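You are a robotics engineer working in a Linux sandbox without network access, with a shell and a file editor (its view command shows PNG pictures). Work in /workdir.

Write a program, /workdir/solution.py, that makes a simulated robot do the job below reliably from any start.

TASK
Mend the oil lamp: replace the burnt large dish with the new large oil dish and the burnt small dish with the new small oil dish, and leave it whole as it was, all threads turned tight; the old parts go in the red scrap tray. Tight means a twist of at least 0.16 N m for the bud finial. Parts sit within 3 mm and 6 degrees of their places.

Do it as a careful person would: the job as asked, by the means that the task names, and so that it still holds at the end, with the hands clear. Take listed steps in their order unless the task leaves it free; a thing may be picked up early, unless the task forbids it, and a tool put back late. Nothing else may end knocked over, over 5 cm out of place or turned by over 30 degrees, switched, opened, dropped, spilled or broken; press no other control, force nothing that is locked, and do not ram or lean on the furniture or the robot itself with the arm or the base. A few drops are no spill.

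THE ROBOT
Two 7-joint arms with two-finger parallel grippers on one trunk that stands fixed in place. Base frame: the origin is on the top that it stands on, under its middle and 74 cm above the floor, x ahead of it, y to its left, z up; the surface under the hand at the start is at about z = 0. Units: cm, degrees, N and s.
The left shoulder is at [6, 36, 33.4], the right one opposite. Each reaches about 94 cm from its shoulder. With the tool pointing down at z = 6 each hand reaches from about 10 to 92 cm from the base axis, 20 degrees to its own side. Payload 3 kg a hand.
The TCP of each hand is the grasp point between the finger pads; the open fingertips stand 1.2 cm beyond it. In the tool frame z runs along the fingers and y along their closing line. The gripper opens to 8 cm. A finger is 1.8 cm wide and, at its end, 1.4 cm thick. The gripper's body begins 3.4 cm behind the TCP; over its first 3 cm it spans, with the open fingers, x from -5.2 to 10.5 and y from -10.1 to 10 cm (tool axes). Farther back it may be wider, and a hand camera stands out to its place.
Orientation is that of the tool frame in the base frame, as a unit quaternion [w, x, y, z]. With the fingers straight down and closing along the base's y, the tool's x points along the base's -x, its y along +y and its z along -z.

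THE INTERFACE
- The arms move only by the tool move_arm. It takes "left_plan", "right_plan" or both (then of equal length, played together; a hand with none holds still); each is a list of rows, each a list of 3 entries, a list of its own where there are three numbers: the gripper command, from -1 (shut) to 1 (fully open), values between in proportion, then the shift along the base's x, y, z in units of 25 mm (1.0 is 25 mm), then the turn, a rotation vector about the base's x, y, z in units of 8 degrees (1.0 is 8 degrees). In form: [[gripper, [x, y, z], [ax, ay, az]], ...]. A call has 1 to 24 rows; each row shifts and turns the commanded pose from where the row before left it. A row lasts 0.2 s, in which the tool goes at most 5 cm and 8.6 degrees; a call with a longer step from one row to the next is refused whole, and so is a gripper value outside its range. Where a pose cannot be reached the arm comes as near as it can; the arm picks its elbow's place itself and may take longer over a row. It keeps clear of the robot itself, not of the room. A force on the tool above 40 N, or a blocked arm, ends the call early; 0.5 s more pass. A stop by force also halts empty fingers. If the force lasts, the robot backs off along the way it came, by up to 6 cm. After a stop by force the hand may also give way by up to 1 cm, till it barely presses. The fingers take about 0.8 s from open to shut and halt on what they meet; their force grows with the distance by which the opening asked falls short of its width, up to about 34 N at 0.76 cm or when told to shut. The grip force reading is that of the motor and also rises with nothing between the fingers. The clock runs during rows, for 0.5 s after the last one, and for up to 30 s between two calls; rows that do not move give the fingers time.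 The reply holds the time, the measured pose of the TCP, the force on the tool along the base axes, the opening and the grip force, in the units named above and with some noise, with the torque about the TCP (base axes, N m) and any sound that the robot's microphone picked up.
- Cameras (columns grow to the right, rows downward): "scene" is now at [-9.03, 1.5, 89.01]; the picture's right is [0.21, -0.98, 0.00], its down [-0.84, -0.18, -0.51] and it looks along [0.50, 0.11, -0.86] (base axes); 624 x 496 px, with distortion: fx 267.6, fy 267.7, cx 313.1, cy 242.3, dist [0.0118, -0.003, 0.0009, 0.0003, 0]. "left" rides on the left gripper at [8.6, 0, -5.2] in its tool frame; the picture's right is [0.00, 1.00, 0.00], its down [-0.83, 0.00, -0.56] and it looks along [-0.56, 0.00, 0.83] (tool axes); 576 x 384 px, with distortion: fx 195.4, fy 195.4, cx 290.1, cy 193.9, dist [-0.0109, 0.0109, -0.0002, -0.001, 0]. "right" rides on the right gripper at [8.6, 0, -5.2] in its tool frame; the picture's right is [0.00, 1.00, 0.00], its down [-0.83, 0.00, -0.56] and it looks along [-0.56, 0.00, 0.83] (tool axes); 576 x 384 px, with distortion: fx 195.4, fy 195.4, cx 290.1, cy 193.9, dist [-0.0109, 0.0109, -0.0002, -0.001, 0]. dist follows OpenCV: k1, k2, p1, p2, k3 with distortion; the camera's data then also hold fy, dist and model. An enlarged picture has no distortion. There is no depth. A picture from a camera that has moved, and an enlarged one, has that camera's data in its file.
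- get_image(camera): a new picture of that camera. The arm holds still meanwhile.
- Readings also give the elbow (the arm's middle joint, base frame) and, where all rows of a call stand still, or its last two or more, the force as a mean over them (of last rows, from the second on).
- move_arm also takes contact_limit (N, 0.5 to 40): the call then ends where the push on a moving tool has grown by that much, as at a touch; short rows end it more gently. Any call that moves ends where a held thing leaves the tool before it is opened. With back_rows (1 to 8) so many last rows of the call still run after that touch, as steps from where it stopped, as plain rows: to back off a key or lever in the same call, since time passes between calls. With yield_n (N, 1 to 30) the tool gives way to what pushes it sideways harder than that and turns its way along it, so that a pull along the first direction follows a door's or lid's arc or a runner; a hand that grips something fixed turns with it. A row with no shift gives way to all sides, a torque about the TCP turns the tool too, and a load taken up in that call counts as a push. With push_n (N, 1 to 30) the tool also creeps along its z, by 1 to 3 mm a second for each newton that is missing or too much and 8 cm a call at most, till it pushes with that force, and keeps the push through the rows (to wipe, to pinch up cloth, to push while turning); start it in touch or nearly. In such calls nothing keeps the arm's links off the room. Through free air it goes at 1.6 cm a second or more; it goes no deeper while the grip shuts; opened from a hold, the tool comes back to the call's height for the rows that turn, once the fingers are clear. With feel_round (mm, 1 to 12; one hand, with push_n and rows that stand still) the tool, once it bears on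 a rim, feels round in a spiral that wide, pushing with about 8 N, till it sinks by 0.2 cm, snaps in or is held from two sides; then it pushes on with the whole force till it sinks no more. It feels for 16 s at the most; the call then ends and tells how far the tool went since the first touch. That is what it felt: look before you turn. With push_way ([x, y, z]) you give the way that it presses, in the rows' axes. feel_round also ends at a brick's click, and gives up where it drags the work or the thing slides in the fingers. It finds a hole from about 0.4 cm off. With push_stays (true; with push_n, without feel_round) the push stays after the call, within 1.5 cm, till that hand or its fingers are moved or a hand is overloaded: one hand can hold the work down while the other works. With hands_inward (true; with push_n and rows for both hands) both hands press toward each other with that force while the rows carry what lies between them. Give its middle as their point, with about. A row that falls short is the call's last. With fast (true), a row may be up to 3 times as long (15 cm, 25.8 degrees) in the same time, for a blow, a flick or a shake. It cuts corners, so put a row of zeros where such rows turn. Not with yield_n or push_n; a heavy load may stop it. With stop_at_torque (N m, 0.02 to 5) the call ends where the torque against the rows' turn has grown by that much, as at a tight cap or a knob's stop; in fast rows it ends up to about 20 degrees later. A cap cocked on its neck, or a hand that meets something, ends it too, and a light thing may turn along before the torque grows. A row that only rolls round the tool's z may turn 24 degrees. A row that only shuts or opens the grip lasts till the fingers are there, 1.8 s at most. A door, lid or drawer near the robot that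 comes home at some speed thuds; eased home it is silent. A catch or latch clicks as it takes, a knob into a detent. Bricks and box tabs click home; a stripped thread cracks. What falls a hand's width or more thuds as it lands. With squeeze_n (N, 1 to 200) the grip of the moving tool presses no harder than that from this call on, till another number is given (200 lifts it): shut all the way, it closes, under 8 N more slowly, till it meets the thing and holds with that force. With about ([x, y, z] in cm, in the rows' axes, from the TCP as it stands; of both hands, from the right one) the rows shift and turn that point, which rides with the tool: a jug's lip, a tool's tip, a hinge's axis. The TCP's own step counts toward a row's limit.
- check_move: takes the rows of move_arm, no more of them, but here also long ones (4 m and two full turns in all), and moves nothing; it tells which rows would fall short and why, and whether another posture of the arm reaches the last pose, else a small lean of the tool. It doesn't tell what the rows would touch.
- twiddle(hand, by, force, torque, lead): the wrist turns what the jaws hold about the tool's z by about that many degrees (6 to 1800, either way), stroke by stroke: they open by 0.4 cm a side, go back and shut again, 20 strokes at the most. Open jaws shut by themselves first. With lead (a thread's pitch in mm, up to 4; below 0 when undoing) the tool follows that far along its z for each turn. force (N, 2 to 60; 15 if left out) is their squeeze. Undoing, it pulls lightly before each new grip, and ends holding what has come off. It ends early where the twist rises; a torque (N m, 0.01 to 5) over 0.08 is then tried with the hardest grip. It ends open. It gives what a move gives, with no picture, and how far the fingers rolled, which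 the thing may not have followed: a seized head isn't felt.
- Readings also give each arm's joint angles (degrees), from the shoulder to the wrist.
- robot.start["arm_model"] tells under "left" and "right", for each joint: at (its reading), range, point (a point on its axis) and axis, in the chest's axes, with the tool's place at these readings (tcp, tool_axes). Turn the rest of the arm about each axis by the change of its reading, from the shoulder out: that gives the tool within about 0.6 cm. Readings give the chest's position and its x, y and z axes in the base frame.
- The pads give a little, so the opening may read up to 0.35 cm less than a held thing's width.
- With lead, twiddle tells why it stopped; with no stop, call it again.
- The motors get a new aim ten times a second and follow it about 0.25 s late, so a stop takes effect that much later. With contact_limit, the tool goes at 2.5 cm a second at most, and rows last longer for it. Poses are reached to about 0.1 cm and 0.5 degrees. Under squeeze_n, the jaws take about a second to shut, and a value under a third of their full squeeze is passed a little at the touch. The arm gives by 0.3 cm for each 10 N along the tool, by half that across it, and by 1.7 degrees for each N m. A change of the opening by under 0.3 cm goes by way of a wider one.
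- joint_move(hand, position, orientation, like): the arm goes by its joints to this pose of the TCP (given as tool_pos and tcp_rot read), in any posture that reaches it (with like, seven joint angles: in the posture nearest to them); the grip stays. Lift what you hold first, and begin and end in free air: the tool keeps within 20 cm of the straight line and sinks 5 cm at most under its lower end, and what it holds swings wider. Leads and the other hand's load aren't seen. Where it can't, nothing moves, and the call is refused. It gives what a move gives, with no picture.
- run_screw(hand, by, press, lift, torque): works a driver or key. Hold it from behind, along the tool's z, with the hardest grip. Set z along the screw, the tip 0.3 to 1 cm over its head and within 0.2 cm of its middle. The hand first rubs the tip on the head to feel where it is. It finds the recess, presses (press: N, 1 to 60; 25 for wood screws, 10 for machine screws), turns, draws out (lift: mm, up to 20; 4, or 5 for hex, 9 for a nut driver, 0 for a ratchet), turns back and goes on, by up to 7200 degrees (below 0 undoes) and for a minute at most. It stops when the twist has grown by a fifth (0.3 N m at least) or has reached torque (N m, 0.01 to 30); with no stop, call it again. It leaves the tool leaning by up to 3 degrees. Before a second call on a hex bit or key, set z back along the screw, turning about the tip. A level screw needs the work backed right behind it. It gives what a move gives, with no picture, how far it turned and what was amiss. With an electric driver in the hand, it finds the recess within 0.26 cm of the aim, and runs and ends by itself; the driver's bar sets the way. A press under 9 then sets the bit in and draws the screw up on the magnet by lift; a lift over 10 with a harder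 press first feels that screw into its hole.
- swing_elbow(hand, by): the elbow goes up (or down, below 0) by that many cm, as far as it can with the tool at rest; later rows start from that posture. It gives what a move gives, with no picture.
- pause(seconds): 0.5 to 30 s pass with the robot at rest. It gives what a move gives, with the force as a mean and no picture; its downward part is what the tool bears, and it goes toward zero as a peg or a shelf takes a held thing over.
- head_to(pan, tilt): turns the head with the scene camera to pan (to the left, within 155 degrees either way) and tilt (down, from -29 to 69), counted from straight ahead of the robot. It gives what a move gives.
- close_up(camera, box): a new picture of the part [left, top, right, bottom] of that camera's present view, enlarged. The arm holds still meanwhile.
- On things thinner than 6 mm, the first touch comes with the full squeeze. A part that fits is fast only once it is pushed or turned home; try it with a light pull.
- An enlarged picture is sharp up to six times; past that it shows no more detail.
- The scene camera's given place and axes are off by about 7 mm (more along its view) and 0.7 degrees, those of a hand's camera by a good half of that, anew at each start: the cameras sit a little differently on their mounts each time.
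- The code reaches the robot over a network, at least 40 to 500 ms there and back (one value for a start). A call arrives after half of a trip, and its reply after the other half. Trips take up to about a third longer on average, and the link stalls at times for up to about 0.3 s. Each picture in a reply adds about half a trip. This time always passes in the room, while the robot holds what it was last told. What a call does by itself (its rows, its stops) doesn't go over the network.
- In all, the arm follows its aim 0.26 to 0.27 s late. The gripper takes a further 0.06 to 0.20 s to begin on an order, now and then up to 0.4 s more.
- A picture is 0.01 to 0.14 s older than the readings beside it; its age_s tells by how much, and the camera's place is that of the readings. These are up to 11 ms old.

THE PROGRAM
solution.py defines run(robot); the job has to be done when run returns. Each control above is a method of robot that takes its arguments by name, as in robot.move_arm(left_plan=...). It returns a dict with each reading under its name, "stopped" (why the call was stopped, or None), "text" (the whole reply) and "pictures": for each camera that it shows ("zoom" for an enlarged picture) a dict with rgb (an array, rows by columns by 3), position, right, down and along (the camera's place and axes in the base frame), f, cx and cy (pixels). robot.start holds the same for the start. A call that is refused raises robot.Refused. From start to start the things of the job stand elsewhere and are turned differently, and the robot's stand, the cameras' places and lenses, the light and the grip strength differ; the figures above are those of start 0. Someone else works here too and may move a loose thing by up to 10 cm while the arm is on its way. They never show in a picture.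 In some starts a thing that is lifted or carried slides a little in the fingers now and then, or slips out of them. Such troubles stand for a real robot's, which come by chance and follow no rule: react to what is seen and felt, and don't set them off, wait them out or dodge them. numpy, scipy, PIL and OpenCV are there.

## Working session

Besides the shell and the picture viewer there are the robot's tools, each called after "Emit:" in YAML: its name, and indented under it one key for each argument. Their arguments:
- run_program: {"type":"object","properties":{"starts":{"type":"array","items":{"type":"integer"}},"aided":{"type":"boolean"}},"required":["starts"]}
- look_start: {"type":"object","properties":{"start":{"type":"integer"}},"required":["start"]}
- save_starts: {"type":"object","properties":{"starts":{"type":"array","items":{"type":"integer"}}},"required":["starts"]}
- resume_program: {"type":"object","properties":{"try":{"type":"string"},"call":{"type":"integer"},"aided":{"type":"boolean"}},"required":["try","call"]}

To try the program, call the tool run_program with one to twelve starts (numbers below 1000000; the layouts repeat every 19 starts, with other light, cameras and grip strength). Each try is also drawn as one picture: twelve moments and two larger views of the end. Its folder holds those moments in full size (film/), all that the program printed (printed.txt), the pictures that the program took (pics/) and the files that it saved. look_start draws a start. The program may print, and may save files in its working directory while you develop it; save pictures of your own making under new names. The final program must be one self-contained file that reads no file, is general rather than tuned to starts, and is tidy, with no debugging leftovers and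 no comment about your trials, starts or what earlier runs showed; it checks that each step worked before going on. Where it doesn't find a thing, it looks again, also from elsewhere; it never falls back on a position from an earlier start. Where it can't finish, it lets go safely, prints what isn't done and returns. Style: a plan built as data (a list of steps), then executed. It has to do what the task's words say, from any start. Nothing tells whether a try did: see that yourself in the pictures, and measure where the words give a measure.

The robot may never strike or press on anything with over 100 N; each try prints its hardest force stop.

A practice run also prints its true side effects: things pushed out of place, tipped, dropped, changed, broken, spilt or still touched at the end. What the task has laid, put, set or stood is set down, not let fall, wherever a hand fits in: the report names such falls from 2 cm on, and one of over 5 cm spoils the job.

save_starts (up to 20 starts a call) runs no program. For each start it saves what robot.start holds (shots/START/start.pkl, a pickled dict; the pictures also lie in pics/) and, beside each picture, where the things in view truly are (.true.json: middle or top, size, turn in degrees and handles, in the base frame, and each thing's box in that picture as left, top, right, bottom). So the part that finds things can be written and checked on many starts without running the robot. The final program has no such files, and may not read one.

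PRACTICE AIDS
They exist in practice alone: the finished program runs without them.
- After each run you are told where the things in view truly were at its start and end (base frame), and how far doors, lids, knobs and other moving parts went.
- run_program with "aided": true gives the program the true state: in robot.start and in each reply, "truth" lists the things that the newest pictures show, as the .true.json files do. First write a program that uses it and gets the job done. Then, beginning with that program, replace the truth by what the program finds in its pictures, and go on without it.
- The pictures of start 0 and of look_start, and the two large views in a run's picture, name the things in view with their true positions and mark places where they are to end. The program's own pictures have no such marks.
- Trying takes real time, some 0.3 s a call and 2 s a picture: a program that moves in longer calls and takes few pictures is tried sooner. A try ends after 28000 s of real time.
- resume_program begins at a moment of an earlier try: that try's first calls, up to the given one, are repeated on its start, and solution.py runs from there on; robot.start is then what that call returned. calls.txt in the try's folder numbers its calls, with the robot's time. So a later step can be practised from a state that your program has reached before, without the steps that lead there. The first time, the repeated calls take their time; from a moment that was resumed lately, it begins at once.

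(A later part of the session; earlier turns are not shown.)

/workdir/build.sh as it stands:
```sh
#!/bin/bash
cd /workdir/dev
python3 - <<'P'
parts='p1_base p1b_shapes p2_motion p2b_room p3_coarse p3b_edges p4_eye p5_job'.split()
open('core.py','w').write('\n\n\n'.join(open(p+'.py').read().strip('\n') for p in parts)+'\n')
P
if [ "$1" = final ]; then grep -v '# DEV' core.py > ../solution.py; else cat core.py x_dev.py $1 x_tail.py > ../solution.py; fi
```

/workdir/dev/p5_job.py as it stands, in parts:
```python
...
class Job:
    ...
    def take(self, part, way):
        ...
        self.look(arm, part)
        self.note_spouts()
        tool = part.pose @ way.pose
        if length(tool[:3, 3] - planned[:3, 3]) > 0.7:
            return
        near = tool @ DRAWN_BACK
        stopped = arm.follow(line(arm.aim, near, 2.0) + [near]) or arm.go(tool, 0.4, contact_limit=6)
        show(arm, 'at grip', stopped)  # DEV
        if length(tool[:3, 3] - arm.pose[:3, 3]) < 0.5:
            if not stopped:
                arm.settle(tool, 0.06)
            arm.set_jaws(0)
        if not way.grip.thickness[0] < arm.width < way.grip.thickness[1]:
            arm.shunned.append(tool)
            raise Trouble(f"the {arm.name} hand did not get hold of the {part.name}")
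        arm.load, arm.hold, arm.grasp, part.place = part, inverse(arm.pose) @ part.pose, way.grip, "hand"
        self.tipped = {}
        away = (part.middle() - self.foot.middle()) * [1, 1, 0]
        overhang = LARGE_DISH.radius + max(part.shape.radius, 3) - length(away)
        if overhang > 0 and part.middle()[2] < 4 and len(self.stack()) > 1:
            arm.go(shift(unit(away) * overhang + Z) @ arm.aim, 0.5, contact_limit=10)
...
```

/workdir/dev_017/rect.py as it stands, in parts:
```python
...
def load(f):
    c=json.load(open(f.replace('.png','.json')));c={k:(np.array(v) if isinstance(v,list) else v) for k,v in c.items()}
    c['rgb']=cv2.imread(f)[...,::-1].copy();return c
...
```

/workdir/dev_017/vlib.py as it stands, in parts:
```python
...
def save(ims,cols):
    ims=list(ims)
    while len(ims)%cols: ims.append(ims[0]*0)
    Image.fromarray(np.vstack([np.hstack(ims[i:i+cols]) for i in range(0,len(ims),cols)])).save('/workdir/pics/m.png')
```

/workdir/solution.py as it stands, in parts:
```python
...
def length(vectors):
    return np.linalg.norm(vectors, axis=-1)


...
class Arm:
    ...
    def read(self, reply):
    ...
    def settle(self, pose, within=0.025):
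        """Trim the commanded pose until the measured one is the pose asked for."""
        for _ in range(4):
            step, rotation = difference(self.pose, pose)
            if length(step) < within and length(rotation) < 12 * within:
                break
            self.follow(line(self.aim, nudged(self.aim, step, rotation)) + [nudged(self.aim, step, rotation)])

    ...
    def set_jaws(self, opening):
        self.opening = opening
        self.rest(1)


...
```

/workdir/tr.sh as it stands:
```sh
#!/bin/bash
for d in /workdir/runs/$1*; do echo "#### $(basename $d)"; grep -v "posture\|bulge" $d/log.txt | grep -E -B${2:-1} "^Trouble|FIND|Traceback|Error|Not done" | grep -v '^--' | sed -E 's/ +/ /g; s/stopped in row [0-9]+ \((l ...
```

Emit:
run_program:
  starts: [3029,3039,3040,3041,3043,3045,3047,3051]
  aided: false

```text
start 3029: the program ran to its end; ended at 865 s after 481 calls; force stops 0; side effects: none; picture: runs/058_start3029/film.png
truly, at the start (base frame, cm): oil lamp foot middle [28.8, -21.3, 5.7], turned -60.0 degrees; large oil dish middle [13.0, -12.5, 1.0], turned 142.0 degrees; lamp stem middle [28.8, -21.3, 7.5], turned -60.0 degrees; small oil dish middle [27.5, 6.5, 1.0], turned 141.0 degrees; bud finial middle [28.8, -21.3, 13.5], turned -60.0 degrees; burnt large dish middle [28.5, -21.4, 5.4], turned -60.0 degrees; burnt small dish middle [28.6, -21.4, 11.3], turned -60.0 degrees; scrap top [56.6, -36.8, 0.4], turned -45.0 degrees; leaflet middle [59.3, -2.4, 13.3], turned -48.0 degrees; red scrap tray middle [56.6, -36.8, 1.1], turned -45.0 degrees
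truly, at the end (base frame, cm): oil lamp foot middle [28.8, -21.3, 5.7], turned -60.0 degrees; large oil dish middle [29.2, -21.3, 5.4], turned 85.0 degrees; lamp stem middle [28.8, -21.4, 7.5], turned -49.0 degrees; small oil dish middle [29.1, -21.4, 11.3], turned 84.0 degrees; bud finial middle [28.8, -21.3, 13.5], turned 160.0 degrees; burnt large dish middle [60.1, -33.9, 1.4], turned -40.0 degrees; burnt small dish middle [51.9, -42.2, 1.4], turned -54.0 degrees; scrap top [56.6, -36.8, 0.4], turned -45.0 degrees
2 troubles / The lamp is mended. 243 MB

start 3039: the program ran to its end; ended at 745 s after 458 calls; force stops 0; side effects: none; picture: runs/058_start3039/film.png
truly, at the start (base frame, cm): oil lamp foot middle [28.3, -27.5, 5.7], turned -111.0 degrees; large oil dish middle [19.9, -5.9, 1.0], turned 27.0 degrees; lamp stem middle [28.3, -27.5, 7.5], turned -111.0 degrees; small oil dish middle [18.2, 10.5, 1.0], turned -144.0 degrees; bud finial middle [28.3, -27.5, 13.5], turned -111.0 degrees; burnt large dish middle [28.0, -27.4, 5.4], turned -111.0 degrees; burnt small dish middle [28.0, -27.4, 11.3], turned -111.0 degrees; scrap top [29.0, -56.0, 0.4], turned -90.0 degrees; leaflet middle [54.9, -20.1, 13.3], turned -95.0 degrees; red scrap tray middle [29.0, -56.0, 1.1], turned -90.0 degrees
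truly, at the end (base frame, cm): oil lamp foot middle [28.2, -27.5, 5.7], turned -111.0 degrees; large oil dish middle [28.3, -27.8, 5.4], turned 33.0 degrees; small oil dish middle [28.1, -27.8, 11.3], turned -40.0 degrees; bud finial middle [28.2, -27.5, 13.5], turned -97.0 degrees; burnt large dish middle [34.4, -54.0, 1.4], turned 114.0 degrees; burnt small dish middle [22.2, -60.1, 1.4], turned -156.0 degrees; scrap top [29.0, -56.0, 0.4], turned -90.0 degrees; red scrap tray middle [29.0, -56.0, 1.1], turned -90.0 degrees
1 troubles / The lamp is mended. 248 MB

start 3040: the program ran to its end; ended at 986 s after 524 calls; force stops 0; side effects: none; picture: runs/058_start3040/film.png
truly, at the start (base frame, cm): oil lamp foot middle [18.1, 2.9, 5.7], turned -102.0 degrees; large oil dish middle [21.8, 53.3, 1.0], turned -80.0 degrees; small oil dish middle [35.7, 25.2, 1.0], turned -61.0 degrees; bud finial middle [18.1, 2.9, 13.5], turned -102.0 degrees; burnt large dish middle [17.7, 3.0, 5.4], turned -102.0 degrees; burnt small dish middle [17.8, 3.0, 11.3], turned -102.0 degrees; scrap top [29.0, -21.0, 0.4], turned -90.0 degrees; leaflet middle [58.1, 15.4, 13.3], turned -87.0 degrees
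truly, at the end (base frame, cm): oil lamp foot middle [18.0, 2.9, 5.7], turned -101.0 degrees; large oil dish middle [17.8, 2.7, 5.4], turned -29.0 degrees; lamp stem middle [18.1, 2.8, 7.5], turned -102.0 degrees; small oil dish middle [18.0, 2.7, 11.3], turned -29.0 degrees; bud finial middle [18.0, 2.9, 13.5], turned 109.0 degrees; burnt large dish middle [23.4, -20.6, 1.4], turned -96.0 degrees; burnt small dish middle [35.8, -20.8, 1.4], turned 9.0 degrees; scrap top [29.0, -21.0, 0.4], turned -90.0 degrees; red scrap tray middle [29.0, -21.0, 1.1], turned -90.0 degrees
3 troubles / The lamp is mended. 234 MB

start 3041: the program ran to its end; ended at 836 s after 474 calls; force stops 0; side effects: none; picture: runs/058_start3041/film.png
truly, at the start (base frame, cm): oil lamp foot middle [37.8, -13.3, 5.7], turned -52.0 degrees; large oil dish middle [22.0, 3.3, 1.0], turned 88.0 degrees; lamp stem middle [37.8, -13.3, 7.5], turned -52.0 degrees; small oil dish middle [7.0, 20.0, 1.0], turned 108.0 degrees; bud finial middle [37.8, -13.3, 13.5], turned -52.0 degrees; burnt large dish middle [37.6, -13.5, 5.4], turned -52.0 degrees; burnt small dish middle [37.6, -13.4, 11.3], turned -52.0 degrees; scrap top [56.6, -36.8, 0.4], turned -45.0 degrees; leaflet middle [63.0, -0.1, 13.3], turned -42.0 degrees; red scrap tray middle [56.6, -36.8, 1.1], turned -45.0 degrees
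truly, at the end (base frame, cm): oil lamp foot middle [37.8, -13.3, 5.7], turned -52.0 degrees; large oil dish middle [38.1, -13.2, 5.4], turned 92.0 degrees; lamp stem middle [37.8, -13.2, 7.5], turned 122.0 degrees; small oil dish middle [38.0, -13.2, 11.3], turned 92.0 degrees; bud finial middle [37.8, -13.3, 13.5], turned 43.0 degrees; burnt large dish middle [59.8, -33.0, 1.4], turned -129.0 degrees; burnt small dish middle [49.0, -39.4, 1.4], turned -7.0 degrees; scrap top [56.6, -36.8, 0.4], turned -45.0 degrees
2 troubles / The lamp is mended. 242 MB

start 3043: the program ran to its end; ended at 760 s after 440 calls; force stops 0; side effects: none; picture: runs/058_start3043/film.png
truly, at the start (base frame, cm): oil lamp foot middle [39.5, -23.8, 5.7], turned -65.0 degrees; large oil dish middle [20.5, -11.4, 1.0], turned 178.0 degrees; lamp stem middle [39.5, -23.8, 7.5], turned -65.0 degrees; small oil dish middle [49.4, 8.7, 1.0], turned -157.0 degrees; bud finial middle [39.5, -23.8, 13.5], turned -65.0 degrees; burnt large dish middle [39.2, -23.9, 5.4], turned -65.0 degrees; burnt small dish middle [39.3, -23.9, 11.3], turned -65.0 degrees; scrap top [39.0, -51.0, 0.4], turned -90.0 degrees; red scrap tray middle [39.0, -51.0, 1.1], turned -90.0 degrees; leaflet middle [70.9, -27.1, 13.3], turned -91.0 degrees
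truly, at the end (base frame, cm): oil lamp foot middle [39.5, -23.8, 5.7], turned -65.0 degrees; large oil dish middle [39.3, -23.5, 5.4], turned -137.0 degrees; lamp stem middle [39.6, -23.8, 7.5], turned -64.0 degrees; small oil dish middle [39.4, -23.7, 11.3], turned -138.0 degrees; bud finial middle [39.5, -23.8, 13.5], turned 32.0 degrees; burnt large dish middle [44.0, -51.2, 1.4], turned -69.0 degrees; burnt small dish middle [32.0, -47.7, 1.4], turned -53.0 degrees; scrap top [39.0, -51.0, 0.4], turned -90.0 degrees; red scrap tray middle [39.0, -51.0, 1.1], turned -90.0 degrees
2 troubles / The lamp is mended. 262 MB

start 3045: the program ran to its end; ended at 855 s after 462 calls; force stops 0; side effects: none; picture: runs/058_start3045/film.png
truly, at the start (base frame, cm): oil lamp foot middle [20.6, -15.4, 5.7], turned -61.0 degrees; large oil dish middle [30.4, -33.1, 1.0], turned -91.0 degrees; small oil dish middle [13.7, 2.4, 1.0], turned 108.0 degrees; bud finial middle [20.6, -15.4, 13.5], turned -61.0 degrees; burnt large dish middle [20.3, -15.5, 5.4], turned -61.0 degrees; burnt small dish middle [20.4, -15.5, 11.3], turned -61.0 degrees; leaflet middle [52.4, -30.4, 13.3], turned -88.0 degrees; red scrap tray middle [24.0, -56.0, 1.1], turned -90.0 degrees
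truly, at the end (base frame, cm): oil lamp foot middle [20.6, -15.3, 5.7], turned -60.0 degrees; large oil dish middle [20.7, -15.0, 5.4], turned 156.0 degrees; small oil dish middle [20.8, -15.3, 11.3], turned 83.0 degrees; bud finial middle [20.6, -15.3, 13.5], turned 104.0 degrees; burnt large dish middle [18.6, -56.5, 1.4], turned -144.0 degrees; burnt small dish middle [31.1, -56.0, 1.4], turned 171.0 degrees; scrap top [24.0, -56.0, 0.4], turned -90.0 degrees; leaflet middle [52.4, -30.4, 13.3], turned -88.0 degrees; red scrap tray middle [24.0, -56.0, 1.1], turned -90.0 degrees
2 troubles / The lamp is mended. 255 MB

start 3047: the program ran to its end; ended at 1099 s after 661 calls; force stops 0; side effects: none; picture: runs/058_start3047/film.png
truly, at the start (base frame, cm): oil lamp foot middle [32.6, -19.5, 5.7], turned -155.0 degrees; large oil dish middle [38.2, 25.2, 1.0], turned -81.0 degrees; lamp stem middle [32.6, -19.5, 7.5], turned -155.0 degrees; small oil dish middle [20.4, 17.1, 1.0], turned 127.0 degrees; bud finial middle [32.6, -19.5, 13.5], turned -155.0 degrees; burnt large dish middle [32.5, -19.2, 5.4], turned -155.0 degrees; burnt small dish middle [32.5, -19.3, 11.3], turned -155.0 degrees; scrap top [34.0, -46.0, 0.4], turned -90.0 degrees; leaflet middle [56.4, -8.6, 13.3], turned -99.0 degrees; red scrap tray middle [34.0, -46.0, 1.1], turned -90.0 degrees
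truly, at the end (base frame, cm): oil lamp foot middle [32.6, -19.5, 5.7], turned -155.0 degrees; large oil dish middle [32.6, -19.9, 5.4], turned -12.0 degrees; lamp stem middle [32.6, -19.6, 7.5], turned 18.0 degrees; small oil dish middle [32.8, -19.5, 11.3], turned 133.0 degrees; bud finial middle [32.6, -19.5, 13.5], turned 31.0 degrees; burnt large dish middle [28.8, -45.5, 1.4], turned 99.0 degrees; burnt small dish middle [41.7, -46.4, 1.4], turned 39.0 degrees; scrap top [34.0, -46.0, 0.4], turned -90.0 degrees
7 troubles / The lamp is mended. 247 MB

start 3051: the program ran to its end; ended at 716 s after 440 calls; force stops 0; side effects: none; picture: runs/058_start3051/film.png
truly, at the start (base frame, cm): oil lamp foot middle [46.7, -17.5, 5.7], turned -119.0 degrees; large oil dish middle [51.2, 8.9, 1.0], turned 109.0 degrees; lamp stem middle [46.7, -17.5, 7.5], turned -119.0 degrees; small oil dish middle [36.2, 30.0, 1.0], turned -91.0 degrees; bud finial middle [46.7, -17.5, 13.5], turned -119.0 degrees; burnt large dish middle [46.4, -17.4, 5.4], turned -119.0 degrees; burnt small dish middle [46.5, -17.4, 11.3], turned -119.0 degrees; scrap top [39.0, -51.0, 0.4], turned -90.0 degrees; red scrap tray middle [39.0, -51.0, 1.1], turned -90.0 degrees; leaflet middle [69.6, -29.7, 13.3], turned -96.0 degrees
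truly, at the end (base frame, cm): oil lamp foot middle [46.7, -17.5, 5.7], turned -119.0 degrees; large oil dish middle [46.8, -17.9, 5.4], turned 25.0 degrees; lamp stem middle [46.7, -17.6, 7.5], turned -123.0 degrees; small oil dish middle [46.5, -17.7, 11.3], turned -47.0 degrees; bud finial middle [46.7, -17.5, 13.5], turned 38.0 degrees; burnt large dish middle [44.6, -50.6, 1.4], turned -156.0 degrees; burnt small dish middle [31.5, -47.7, 1.4], turned -66.0 degrees; scrap top [39.0, -51.0, 0.4], turned -90.0 degrees; red scrap tray middle [39.0, -51.0, 1.1], turned -90.0 degrees
2 troubles / The lamp is mended. 262 MB
```

```bash
cd /workdir; for d in runs/058_*; do echo "## $d"; grep -E "^Trouble|^finial|^stem|FORCED|Traceback|Error|Not done" $d/log.txt | sed -E 's/ +/ /g; s/ None//; s/Trouble: the /T:/; s/ out of the (left|right) hand//' | cut -c1-70 | tr '\n' '|'; echo; done
```

```text
## runs/058_start3029
stem left table 2.05| FORCED DROP ('stem', 0, 12)|T:stem slipped|stem left lamp 1.55|finial left lamp 2.07| FORCED DROP ('finial', 1, -12)|T:finial slipped|finial right table [33. -6. 0.] 1.54|finial left lamp 1.3|
## runs/058_start3039
stem left table 2.07|stem left lamp 2.11|finial left lamp 2.19| FORCED DROP ('finial', 1, -10)|T:finial slipped|finial right table [33. -9. 0.] 0.64|finial left lamp 1.74|
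## runs/058_start3040
T:left hand did not get hold of the burnt small dish|stem right table 0.56|stem right lamp 2.52|finial right lamp 1.37|T:right hand did not get hold of the finial|finial left table [ 57. -18. 0.] 2.28|finial right lamp 0.67| FORCED DROP ('finial', 1, -10)|T:finial slipped|finial right table [33. 18. 0.] 0.8|finial right lamp 2.91|
## runs/058_start3041
 FORCED DROP ('finial', 0, 12)|T:finial slipped|stem left table 3.0|stem left lamp 1.96| FORCED DROP ('stem', 1, -12)|T:stem slipped|stem left table [ 18. -15. 0.] 0.68|stem left lamp 1.82|finial left lamp 1.82|
## runs/058_start3043
stem left table 3.0| FORCED DROP ('stem', 0, 12)|T:stem slipped|stem left lamp 1.89|finial left lamp 1.82| FORCED DROP ('finial', 1, -12)|T:finial slipped|finial right table [42. -3. 0.] 2.06|finial left lamp 1.84|
## runs/058_start3045
 FORCED DROP ('finial', 0, 12)|T:finial slipped|stem left table 2.1|stem left lamp 2.09| FORCED DROP ('stem', 1, -12)|T:stem slipped|stem left lamp 0.13|finial left lamp 0.95|
## runs/058_start3047
stem left table 2.38|T:stem slipped|stem left loose 0.04|stem left table [57. 45. 0.] 2.3|stem left lamp 1.68| FORCED DROP ('stem', 1, 0)|T:stem slipped|stem left lamp 1.7|T:new small dish slipped|Trouble: cannot make out how the new small dish sits in the right hand|T:new small dish slipped|finial left lamp 2.05| FORCED DROP ('finial', 1, 0)|T:finial slipped|finial left lamp 2.04|T:finial slipped|finial left lamp 2.06|
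## runs/058_start3051
stem left table 3.0|stem left lamp 2.29|finial left lamp 2.68| FORCED DROP ('finial', 1, -10)|T:finial slipped|finial right table [45. 3. 0.] 0.96|T:finial is not where it should be|finial right table [45. 3. 0.] 0.9|finial left lamp 1.49|
```

```bash
cd /workdir && ./tr.sh 058_start3040 4 | head -12; grep -h -B2 "did not get hold" runs/05[0-8]_*/log.txt | cut -c1-150 | grep -v "^--" | head -20; grep " take " runs/058_start3040/angles.txt | sed -n 1,6p
```

```text
#### 058_start3040
== put the burnt small dish in the tray 20.0 190.7
burnt small dish left tray None 3.0
 v12 burnt small dish lamp sup 0.81 0.75 at [18.04 2.8 10.3 ] lean 0.0 yaw 25
 at grip F [ 0.8 -0.4 0.6] w 1.29 
Trouble: the left hand did not get hold of the burnt small dish
== screw the finial on tight 574.6 522.5
finial right lamp None 1.37
 v54 finial table sup 0.87 0.87 at [ 54.19 -20.98 0. ] lean 0.0 yaw 12
 at grip F [ 0.4 -0.1 0.4] w 3.59 
Trouble: the right hand did not get hold of the finial
 v59 finial table sup 0.88 0.88 at [ 57.05 -18.13 0. ] lean 0.0 yaw 24
   v13 finial loose sup 0.88 0.88 at [16.62  3.18 11.56] lean 75.1 yaw 21
   at grip F [ 0.5 -0.6  0.3] w 3.59 
Trouble: the right hand did not get hold of the finial
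   v12 burnt small dish lamp sup 0.81 0.75 at [18.04  2.8  10.3 ] lean 0.0 yaw 25
   at grip F [ 0.8 -0.4  0.6] w 1.29 
Trouble: the left hand did not get hold of the burnt small dish
   v54 finial table sup 0.87 0.87 at [ 54.19 -20.98   0.  ] lean 0.0 yaw 12
   at grip F [ 0.4 -0.1  0.4] w 3.59 
Trouble: the right hand did not get hold of the finial
213.2 left [22.  1. 15.] [ 43   2  17 146  16  52 -66] dq 17 de 0.3 take move
252.9 right [23.  1. 15.] [ 54  -1   6 152  39  39 -38] dq 6 de 0.1 take move
292.8 right [18.  3. 11.] [  61    4   12  155   -2   21 -105] dq 11 de 0.5 take move
321.3 right [21.  9.  9.] [ 64  23   6 125   1  55 -82] dq 6 de 1.2 take move
432.2 right [27. 40.  4.] [ 41  74  47  68 -33  44  36] dq 63 de 11.7 take move
484.0 right [36. 12.  6.] [ 59  29  -1 123   1  27 -33] dq 1 de 0.3 take move
```

```bash
cd /workdir && awk '$1>205 && $1<232' runs/058_start3040/angles.txt | cut -c1-110; echo; awk '$1>575 && $1<625' runs/058_start3040/angles.txt | grep -B1 -A3 "go take" | cut -c1-110 | head -14; python3 - <<'P'
import pickle,numpy as np
from PIL import Image
out=Image.new('RGB',(4*384,256))
for k,n in enumerate((12,13,54,55)):
    out.paste(Image.fromarray(np.asarray(pickle.load(open(f'/workdir/runs/058_start3040/v{n:03d}.pkl','rb'))['pic']['rgb'],np.uint8)).resize((384,256)),(384*k,0))
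out.save('/tmp/m.png')
P
grep -E "v13 |v55 " runs/058_start3040/log.txt
```

```text
206.5 left [31. 23. 33.] [ 18 -44   9 157   6  76 -24] dq 9 de 3.9 cross travel_to
209.0 left [24.  7. 22.] [ 39 -17  14 152  15  62 -54] dq 14 de 2.4 cross travel_to
210.9 left [21.  2. 18.] [ 44  -4  17 147  18  57 -65] dq 17 de 0.7 cross travel_to
213.2 left [22.  1. 15.] [ 43   2  17 146  16  52 -66] dq 17 de 0.3 take move
215.2 left [22.  2. 13.] [ 43   4  18 148  17  49 -66] dq 17 de 0.6 go take
218.7 left [22.  2. 19.] [ 43  -6  17 146  17  60 -65] dq 17 de 1.0 go back_off
222.2 left [39. 16. 23.] [ 25 -11   5 144   3  64 -38] dq 5 de 0.6 cross travel_to
224.7 left [44. 41. 29.] [  3 -21  -8 146  -8  64 -13] dq 8 de 1.7 cross travel_to
227.4 left [33. 64. 34.] [-22 -29 -22 144 -14  64   6] dq 23 de 6.3 cross travel_to
229.1 left [33. 65. 34.] [-44 -27  -1 145  -3  63  -3] dq 1 de 0.3 cross travel_to
231.0 left [27. 72. 36.] [-52 -24  -8 139  -3  65   3] dq 8 de 1.9 cross travel_to

595.2 right [ 54. -21.   5.] [ 29  24 -10 136  12  20  -1] dq 11 de 2.7 take move
597.3 right [ 54. -21.   3.] [ 29  28 -10 135  15  18  -4] dq 14 de 3.2 go take
600.2 right [ 54. -21.   8.] [ 32  20 -13 137  11  24   0] dq 14 de 2.8 go back_off
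608.2 right [ 45. -39.  29.] [ 18 -27 -23 151 -13  54  12] dq 23 de 6.0 cross travel_to
610.8 right [ 45. -39.  28.] [ -4 -25   0 152   0  53   3] dq 0 de 0.1 cross travel_to
   v13 burnt small dish lamp sup 0.85 0.82 at [18.02  2.84 10.3 ] lean 0.0 yaw 24
   v55 finial table sup 0.88 0.88 at [ 54.15 -21.     0.  ] lean 0.0 yaw 12
```

View /tmp/m.png

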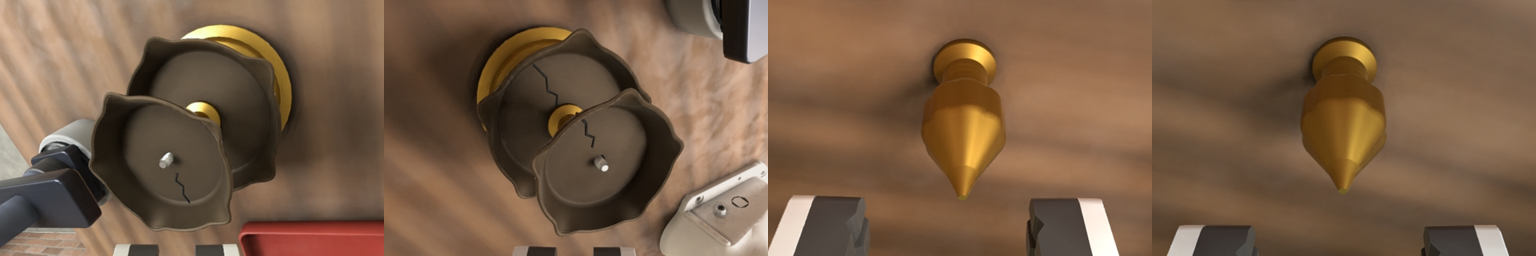

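```bash
cd /workdir && python3 - <<'P'
p='dev/p5_job.py';s=open(p).read()
a='''        if length(tool[:3, 3] - arm.pose[:3, 3]) < 0.5:
            if not stopped:
                arm.settle(tool, 0.06)
            arm.set_jaws(0)
'''
b='''        if not stopped and length(tool[:3, 3] - arm.pose[:3, 3]) < 1.0:
            arm.settle(tool, 0.06)
        if length(tool[:3, 3] - arm.pose[:3, 3]) < 0.5:
            arm.set_jaws(0)
'''
assert s.count(a)==1
open(p,'w').write(s.replace(a,b))
P
./build.sh final && awk 'length>120' solution.py; python3 /tmp/unused.py; grep -n "print\|DEV" solution.py; OPENBLAS_NUM_THREADS=1 python3 -c "import solution"; cp solution.py dev/final_v4.py
```

```text
unused global run
1903:                print("Trouble:", trouble)
1934:            print("Not done:", "; ".join(step[0] for step in PLAN[number:]))
1936:    print("The lamp is mended.")
```

Emit:
run_program:
  starts: [4000,4001,4002,4003,4004,4005,4006,4007,4008,4009,4010,4011]
  aided: false

```text
start 4000: the program ran to its end; ended at 681 s after 355 calls; force stops 0; side effects: none; picture: runs/059_start4000/film.png
truly, at the start (base frame, cm): oil lamp foot middle [19.3, -10.0, 5.7], turned -85.0 degrees; large oil dish middle [18.4, 11.6, 1.0], turned -69.0 degrees; small oil dish middle [29.6, 35.1, 1.0], turned -119.0 degrees; bud finial middle [19.3, -10.0, 13.5], turned -85.0 degrees; burnt large dish middle [19.0, -10.0, 5.4], turned -85.0 degrees; burnt small dish middle [19.0, -10.0, 11.3], turned -85.0 degrees; scrap top [34.0, -36.0, 0.4], turned -90.0 degrees; leaflet middle [61.6, 0.6, 13.3], turned -73.0 degrees; red scrap tray middle [34.0, -36.0, 1.1], turned -90.0 degrees
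truly, at the end (base frame, cm): oil lamp foot middle [19.3, -10.0, 5.7], turned -85.0 degrees; large oil dish middle [19.2, -10.3, 5.4], turned -13.0 degrees; small oil dish middle [19.2, -10.3, 11.3], turned -12.0 degrees; bud finial middle [19.3, -10.0, 13.5], turned -57.0 degrees; burnt large dish middle [39.3, -35.9, 1.4], turned -39.0 degrees; burnt small dish middle [26.9, -39.8, 1.4], turned -39.0 degrees; scrap top [34.0, -36.0, 0.4], turned -90.0 degrees; red scrap tray middle [34.0, -36.0, 1.1], turned -90.0 degrees
The lamp is mended.

start 4001: the program ran to its end; ended at 601 s after 389 calls; force stops 0; side effects: none; picture: runs/059_start4001/film.png
truly, at the start (base frame, cm): oil lamp foot middle [46.7, -17.5, 5.7], turned -119.0 degrees; large oil dish middle [51.2, 8.9, 1.0], turned 109.0 degrees; lamp stem middle [46.7, -17.5, 7.5], turned -119.0 degrees; small oil dish middle [36.2, 30.0, 1.0], turned -91.0 degrees; bud finial middle [46.7, -17.5, 13.5], turned -119.0 degrees; burnt large dish middle [46.4, -17.4, 5.4], turned -119.0 degrees; burnt small dish middle [46.5, -17.4, 11.3], turned -119.0 degrees; scrap top [39.0, -51.0, 0.4], turned -90.0 degrees; leaflet middle [69.6, -29.7, 13.3], turned -96.0 degrees; red scrap tray middle [39.0, -51.0, 1.1], turned -90.0 degrees
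truly, at the end (base frame, cm): oil lamp foot middle [46.7, -17.5, 5.7], turned -120.0 degrees; large oil dish middle [46.9, -17.8, 5.4], turned 24.0 degrees; lamp stem middle [46.7, -17.4, 7.5], turned -121.0 degrees; small oil dish middle [46.8, -17.2, 11.3], turned 168.0 degrees; bud finial middle [46.7, -17.5, 13.5], turned 36.0 degrees; burnt large dish middle [44.9, -52.6, 1.4], turned -141.0 degrees; burnt small dish middle [32.0, -46.5, 1.4], turned -110.0 degrees; scrap top [39.0, -51.0, 0.4], turned -90.0 degrees; red scrap tray middle [39.0, -51.0, 1.1], turned -90.0 degrees
Trouble: the new small dish slipped out of the left hand
The lamp is mended.

start 4002: the program ran to its end; ended at 541 s after 344 calls; force stops 0; side effects: none; picture: runs/059_start4002/film.png
truly, at the start (base frame, cm): oil lamp foot middle [50.9, 13.3, 5.7], turned -100.0 degrees; large oil dish middle [19.9, 10.4, 1.0], turned 17.0 degrees; lamp stem middle [50.9, 13.3, 7.5], turned -100.0 degrees; small oil dish middle [34.8, 42.4, 1.0], turned -32.0 degrees; bud finial middle [50.9, 13.3, 13.5], turned -100.0 degrees; burnt large dish middle [50.6, 13.4, 5.4], turned -100.0 degrees; burnt small dish middle [50.7, 13.3, 11.3], turned -100.0 degrees; scrap top [39.0, -21.0, 0.4], turned -90.0 degrees; leaflet middle [69.7, 9.4, 13.3], turned -91.0 degrees
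truly, at the end (base frame, cm): oil lamp foot middle [50.9, 13.3, 5.7], turned -100.0 degrees; large oil dish middle [50.8, 13.0, 5.4], turned -28.0 degrees; lamp stem middle [51.0, 13.2, 7.5], turned -102.0 degrees; small oil dish middle [50.9, 13.0, 11.3], turned -29.0 degrees; bud finial middle [50.9, 13.3, 13.5], turned 16.0 degrees; burnt large dish middle [43.8, -21.2, 1.4], turned -111.0 degrees; burnt small dish middle [31.9, -24.9, 1.4], turned -125.0 degrees; scrap top [39.0, -21.0, 0.4], turned -90.0 degrees
Trouble: the new small dish does not go over the rod
The lamp is mended.

start 4003: the program ran to its end; ended at 598 s after 383 calls; force stops 0; side effects: none; picture: runs/059_start4003/film.png
truly, at the start (base frame, cm): oil lamp foot middle [39.7, -9.9, 5.7], turned -14.0 degrees; large oil dish middle [20.0, -15.9, 1.0], turned -46.0 degrees; lamp stem middle [39.7, -9.9, 7.5], turned -14.0 degrees; small oil dish middle [16.7, 12.2, 1.0], turned -98.0 degrees; bud finial middle [39.7, -9.9, 13.5], turned -14.0 degrees; burnt large dish middle [39.6, -10.2, 5.4], turned -14.0 degrees; burnt small dish middle [39.7, -10.1, 11.3], turned -14.0 degrees; scrap top [56.6, -36.8, 0.4], turned -45.0 degrees; leaflet middle [55.9, 4.9, 13.3], turned -46.0 degrees; red scrap tray middle [56.6, -36.8, 1.1], turned -45.0 degrees
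truly, at the end (base frame, cm): oil lamp foot middle [39.6, -9.9, 5.7], turned -15.0 degrees; large oil dish middle [39.5, -9.6, 5.4], turned -158.0 degrees; lamp stem middle [39.7, -9.9, 7.5], turned -68.0 degrees; small oil dish middle [39.4, -9.9, 11.3], turned -86.0 degrees; bud finial middle [39.6, -9.9, 13.5], turned 34.0 degrees; burnt large dish middle [59.7, -33.3, 1.4], turned -72.0 degrees; burnt small dish middle [48.9, -39.0, 1.4], turned 3.0 degrees; scrap top [56.6, -36.8, 0.4], turned -45.0 degrees; leaflet middle [55.9, 4.9, 13.3], turned -46.0 degrees
The lamp is mended.

start 4004: the program ran to its end; ended at 623 s after 354 calls; force stops 0; side effects: none; picture: runs/059_start4004/film.png
truly, at the start (base frame, cm): oil lamp foot middle [39.9, -32.4, 5.7], turned -81.0 degrees; large oil dish middle [24.6, -14.8, 1.0], turned 174.0 degrees; lamp stem middle [39.9, -32.4, 7.5], turned -81.0 degrees; small oil dish middle [17.2, 6.6, 1.0], turned 40.0 degrees; bud finial middle [39.9, -32.4, 13.5], turned -81.0 degrees; burnt large dish middle [39.6, -32.4, 5.4], turned -81.0 degrees; burnt small dish middle [39.7, -32.4, 11.3], turned -81.0 degrees; scrap top [34.0, -56.0, 0.4], turned -90.0 degrees; red scrap tray middle [34.0, -56.0, 1.1], turned -90.0 degrees; leaflet middle [58.6, -31.5, 13.3], turned -89.0 degrees
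truly, at the end (base frame, cm): oil lamp foot middle [39.7, -32.2, 5.7], turned -81.0 degrees; large oil dish middle [39.5, -32.0, 5.4], turned -152.0 degrees; lamp stem middle [39.7, -32.2, 7.5], turned -82.0 degrees; small oil dish middle [39.8, -32.0, 11.3], turned 135.0 degrees; bud finial middle [39.7, -32.2, 13.5], turned 11.0 degrees; burnt large dish middle [38.8, -53.6, 1.4], turned -98.0 degrees; burnt small dish middle [27.2, -59.7, 1.4], turned -145.0 degrees; scrap top [34.0, -56.0, 0.4], turned -90.0 degrees; red scrap tray middle [34.0, -56.0, 1.1], turned -90.0 degrees
The lamp is mended.

start 4005: the program ran to its end; ended at 736 s after 403 calls; force stops 0; side effects: none; picture: runs/059_start4005/film.png
truly, at the start (base frame, cm): oil lamp foot middle [25.4, -27.2, 5.7], turned -52.0 degrees; large oil dish middle [19.8, -4.4, 1.0], turned 29.0 degrees; lamp stem middle [25.4, -27.2, 7.5], turned -52.0 degrees; small oil dish middle [37.5, 22.9, 1.0], turned -161.0 degrees; bud finial middle [25.4, -27.2, 13.5], turned -52.0 degrees; burnt large dish middle [25.1, -27.4, 5.4], turned -52.0 degrees; burnt small dish middle [25.2, -27.4, 11.3], turned -52.0 degrees; scrap top [34.0, -56.0, 0.4], turned -90.0 degrees; leaflet middle [55.6, -22.7, 13.3], turned -95.0 degrees; red scrap tray middle [34.0, -56.0, 1.1], turned -90.0 degrees
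truly, at the end (base frame, cm): oil lamp foot middle [25.4, -27.2, 5.7], turned -52.0 degrees; large oil dish middle [25.5, -27.5, 5.4], turned 19.0 degrees; small oil dish middle [25.2, -27.4, 11.3], turned -52.0 degrees; bud finial middle [25.4, -27.2, 13.5], turned 69.0 degrees; burnt large dish middle [38.8, -56.2, 1.4], turned -144.0 degrees; burnt small dish middle [27.3, -60.3, 1.4], turned 156.0 degrees; scrap top [34.0, -56.0, 0.4], turned -90.0 degrees; red scrap tray middle [34.0, -56.0, 1.1], turned -90.0 degrees
The lamp is mended.

start 4006: the program ran to its end; ended at 1000 s after 651 calls; force stops 0; side effects: none; picture: runs/059_start4006/film.png
truly, at the start (base frame, cm): oil lamp foot middle [21.3, -31.3, 5.7], turned -107.0 degrees; large oil dish middle [16.1, -10.5, 1.0], turned -29.0 degrees; lamp stem middle [21.3, -31.3, 7.5], turned -107.0 degrees; small oil dish middle [17.2, 8.2, 1.0], turned -49.0 degrees; bud finial middle [21.3, -31.3, 13.5], turned -107.0 degrees; burnt large dish middle [21.0, -31.2, 5.4], turned -107.0 degrees; burnt small dish middle [21.1, -31.2, 11.3], turned -107.0 degrees; leaflet middle [57.5, -33.6, 13.3], turned -89.0 degrees
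truly, at the end (base frame, cm): oil lamp foot middle [21.3, -31.3, 5.7], turned -107.0 degrees; large oil dish middle [21.1, -31.6, 5.4], turned -36.0 degrees; lamp stem middle [21.3, -31.2, 7.5], turned -163.0 degrees; small oil dish middle [21.1, -31.5, 11.3], turned -35.0 degrees; bud finial middle [21.3, -31.3, 13.5], turned -110.0 degrees; burnt large dish middle [18.6, -55.8, 1.4], turned -141.0 degrees; burnt small dish middle [30.7, -55.7, 1.4], turned -171.0 degrees; red scrap tray middle [24.0, -56.0, 1.1], turned -90.0 degrees
Trouble: the new large dish does not go over the rod
The lamp is mended.

start 4007: the program ran to its end; ended at 602 s after 365 calls; force stops 0; side effects: none; picture: runs/059_start4007/film.png
truly, at the start (base frame, cm): oil lamp foot middle [28.7, -18.9, 5.7], turned -109.0 degrees; large oil dish middle [16.8, -2.5, 1.0], turned -173.0 degrees; lamp stem middle [28.7, -18.9, 7.5], turned -109.0 degrees; small oil dish middle [29.7, 19.8, 1.0], turned 165.0 degrees; bud finial middle [28.7, -18.9, 13.5], turned -109.0 degrees; burnt large dish middle [28.4, -18.8, 5.4], turned -109.0 degrees; burnt small dish middle [28.5, -18.8, 11.3], turned -109.0 degrees; scrap top [29.0, -51.0, 0.4], turned -90.0 degrees; leaflet middle [56.3, -19.6, 13.3], turned -99.0 degrees; red scrap tray middle [29.0, -51.0, 1.1], turned -90.0 degrees
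truly, at the end (base frame, cm): oil lamp foot middle [28.7, -18.9, 5.7], turned -109.0 degrees; large oil dish middle [28.7, -18.6, 5.4], turned 178.0 degrees; lamp stem middle [28.7, -18.9, 7.5], turned -118.0 degrees; small oil dish middle [28.6, -18.6, 11.3], turned 178.0 degrees; bud finial middle [28.7, -18.9, 13.5], turned 100.0 degrees; burnt large dish middle [23.7, -51.4, 1.4], turned -156.0 degrees; burnt small dish middle [36.6, -50.9, 1.4], turned 99.0 degrees; scrap top [29.0, -51.0, 0.4], turned -90.0 degrees; red scrap tray middle [29.0, -51.0, 1.1], turned -90.0 degrees
The lamp is mended.

start 4008: the program ran to its end; ended at 675 s after 365 calls; force stops 0; side effects: none; picture: runs/059_start4008/film.png
truly, at the start (base frame, cm): oil lamp foot middle [28.3, -27.5, 5.7], turned -111.0 degrees; large oil dish middle [19.9, -5.9, 1.0], turned 27.0 degrees; small oil dish middle [18.2, 10.5, 1.0], turned -144.0 degrees; bud finial middle [28.3, -27.5, 13.5], turned -111.0 degrees; burnt large dish middle [28.0, -27.4, 5.4], turned -111.0 degrees; burnt small dish middle [28.0, -27.4, 11.3], turned -111.0 degrees; scrap top [29.0, -56.0, 0.4], turned -90.0 degrees; leaflet middle [54.9, -20.1, 13.3], turned -95.0 degrees; red scrap tray middle [29.0, -56.0, 1.1], turned -90.0 degrees
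truly, at the end (base frame, cm): oil lamp foot middle [28.3, -27.5, 5.7], turned -111.0 degrees; large oil dish middle [28.4, -27.8, 5.4], turned 31.0 degrees; small oil dish middle [28.0, -27.7, 11.3], turned -40.0 degrees; bud finial middle [28.3, -27.5, 13.5], turned 11.0 degrees; burnt large dish middle [34.2, -56.0, 1.4], turned 144.0 degrees; burnt small dish middle [22.2, -59.9, 1.4], turned -156.0 degrees; scrap top [29.0, -56.0, 0.4], turned -90.0 degrees; red scrap tray middle [29.0, -56.0, 1.1], turned -90.0 degrees
The lamp is mended.

start 4009: the program ran to its end; ended at 713 s after 434 calls; force stops 0; side effects: none; picture: runs/059_start4009/film.png
truly, at the start (base frame, cm): oil lamp foot middle [18.1, 2.9, 5.7], turned -102.0 degrees; small oil dish middle [35.7, 25.2, 1.0], turned -61.0 degrees; bud finial middle [18.1, 2.9, 13.5], turned -102.0 degrees; burnt large dish middle [17.7, 3.0, 5.4], turned -102.0 degrees; burnt small dish middle [17.8, 3.0, 11.3], turned -102.0 degrees; scrap top [29.0, -21.0, 0.4], turned -90.0 degrees; leaflet middle [58.1, 15.4, 13.3], turned -87.0 degrees
truly, at the end (base frame, cm): oil lamp foot middle [18.0, 2.8, 5.7], turned -100.0 degrees; large oil dish middle [17.9, 3.0, 5.4], turned -173.0 degrees; small oil dish middle [17.9, 2.5, 11.3], turned -29.0 degrees; bud finial middle [18.0, 2.8, 13.5], turned 84.0 degrees; burnt large dish middle [34.0, -21.0, 1.4], turned -156.0 degrees; burnt small dish middle [21.6, -21.1, 1.4], turned -96.0 degrees; scrap top [29.0, -21.0, 0.4], turned -90.0 degrees; red scrap tray middle [29.0, -21.0, 1.1], turned -90.0 degrees
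The lamp is mended.

start 4010: the program ran to its end; ended at 626 s after 392 calls; force stops 0; side effects: none; picture: runs/059_start4010/film.png
truly, at the start (base frame, cm): oil lamp foot middle [37.8, -13.3, 5.7], turned -52.0 degrees; large oil dish middle [22.0, 3.3, 1.0], turned 88.0 degrees; lamp stem middle [37.8, -13.3, 7.5], turned -52.0 degrees; small oil dish middle [7.0, 20.0, 1.0], turned 108.0 degrees; bud finial middle [37.8, -13.3, 13.5], turned -52.0 degrees; burnt large dish middle [37.6, -13.5, 5.4], turned -52.0 degrees; burnt small dish middle [37.6, -13.4, 11.3], turned -52.0 degrees; scrap top [56.6, -36.8, 0.4], turned -45.0 degrees; leaflet middle [63.0, -0.1, 13.3], turned -42.0 degrees; red scrap tray middle [56.6, -36.8, 1.1], turned -45.0 degrees
truly, at the end (base frame, cm): oil lamp foot middle [37.8, -13.3, 5.7], turned -52.0 degrees; large oil dish middle [38.1, -13.3, 5.4], turned 92.0 degrees; lamp stem middle [37.8, -13.3, 7.5], turned -43.0 degrees; small oil dish middle [38.1, -13.2, 11.3], turned 92.0 degrees; bud finial middle [37.8, -13.3, 13.5], turned 8.0 degrees; burnt large dish middle [59.4, -33.2, 1.4], turned -99.0 degrees; burnt small dish middle [48.8, -39.4, 1.4], turned -7.0 degrees; scrap top [56.6, -36.8, 0.4], turned -45.0 degrees
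Trouble: the left hand did not get hold of the new large dish
The lamp is mended.

start 4011: the program ran to its end; ended at 602 s after 359 calls; force stops 0; side effects: none; picture: runs/059_start4011/film.png
truly, at the start (base frame, cm): oil lamp foot middle [40.6, -15.1, 5.7], turned -34.0 degrees; large oil dish middle [13.6, -16.1, 1.0], turned -161.0 degrees; lamp stem middle [40.6, -15.1, 7.5], turned -34.0 degrees; small oil dish middle [27.9, 9.1, 1.0], turned 124.0 degrees; bud finial middle [40.6, -15.1, 13.5], turned -34.0 degrees; burnt large dish middle [40.4, -15.4, 5.4], turned -34.0 degrees; burnt small dish middle [40.5, -15.3, 11.3], turned -34.0 degrees; scrap top [56.6, -36.8, 0.4], turned -45.0 degrees; leaflet middle [62.6, 3.4, 13.3], turned -45.0 degrees; red scrap tray middle [56.6, -36.8, 1.1], turned -45.0 degrees
truly, at the end (base frame, cm): oil lamp foot middle [40.6, -15.1, 5.7], turned -34.0 degrees; large oil dish middle [40.5, -14.7, 5.4], turned -178.0 degrees; lamp stem middle [40.6, -15.0, 7.5], turned -94.0 degrees; small oil dish middle [40.8, -14.9, 11.3], turned 110.0 degrees; bud finial middle [40.6, -15.1, 13.5], turned 147.0 degrees; burnt large dish middle [60.0, -33.1, 1.4], turned -99.0 degrees; burnt small dish middle [49.1, -39.3, 1.4], turned 6.0 degrees; scrap top [56.6, -36.8, 0.4], turned -45.0 degrees
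The lamp is mended.
```

```bash
cd /workdir && cmp solution.py dev/final_v4.py && echo same && wc -l solution.py && grep -n "open(\|print(\|DEV\|truth\|imwrite\|\.save" solution.py; ls runs | tail -14; ls runs/059_start4011
```

```text
same
1936 solution.py
1903:                print("Trouble:", trouble)
1934:            print("Not done:", "; ".join(step[0] for step in PLAN[number:]))
1936:    print("The lamp is mended.")
058_start3047
058_start3051
059_start4000
059_start4001
059_start4002
059_start4003
059_start4004
059_start4005
059_start4006
059_start4007
059_start4008
059_start4009
059_start4010
059_start4011
calls.txt
film
film.png
pics
printed.txt
solution.py
```

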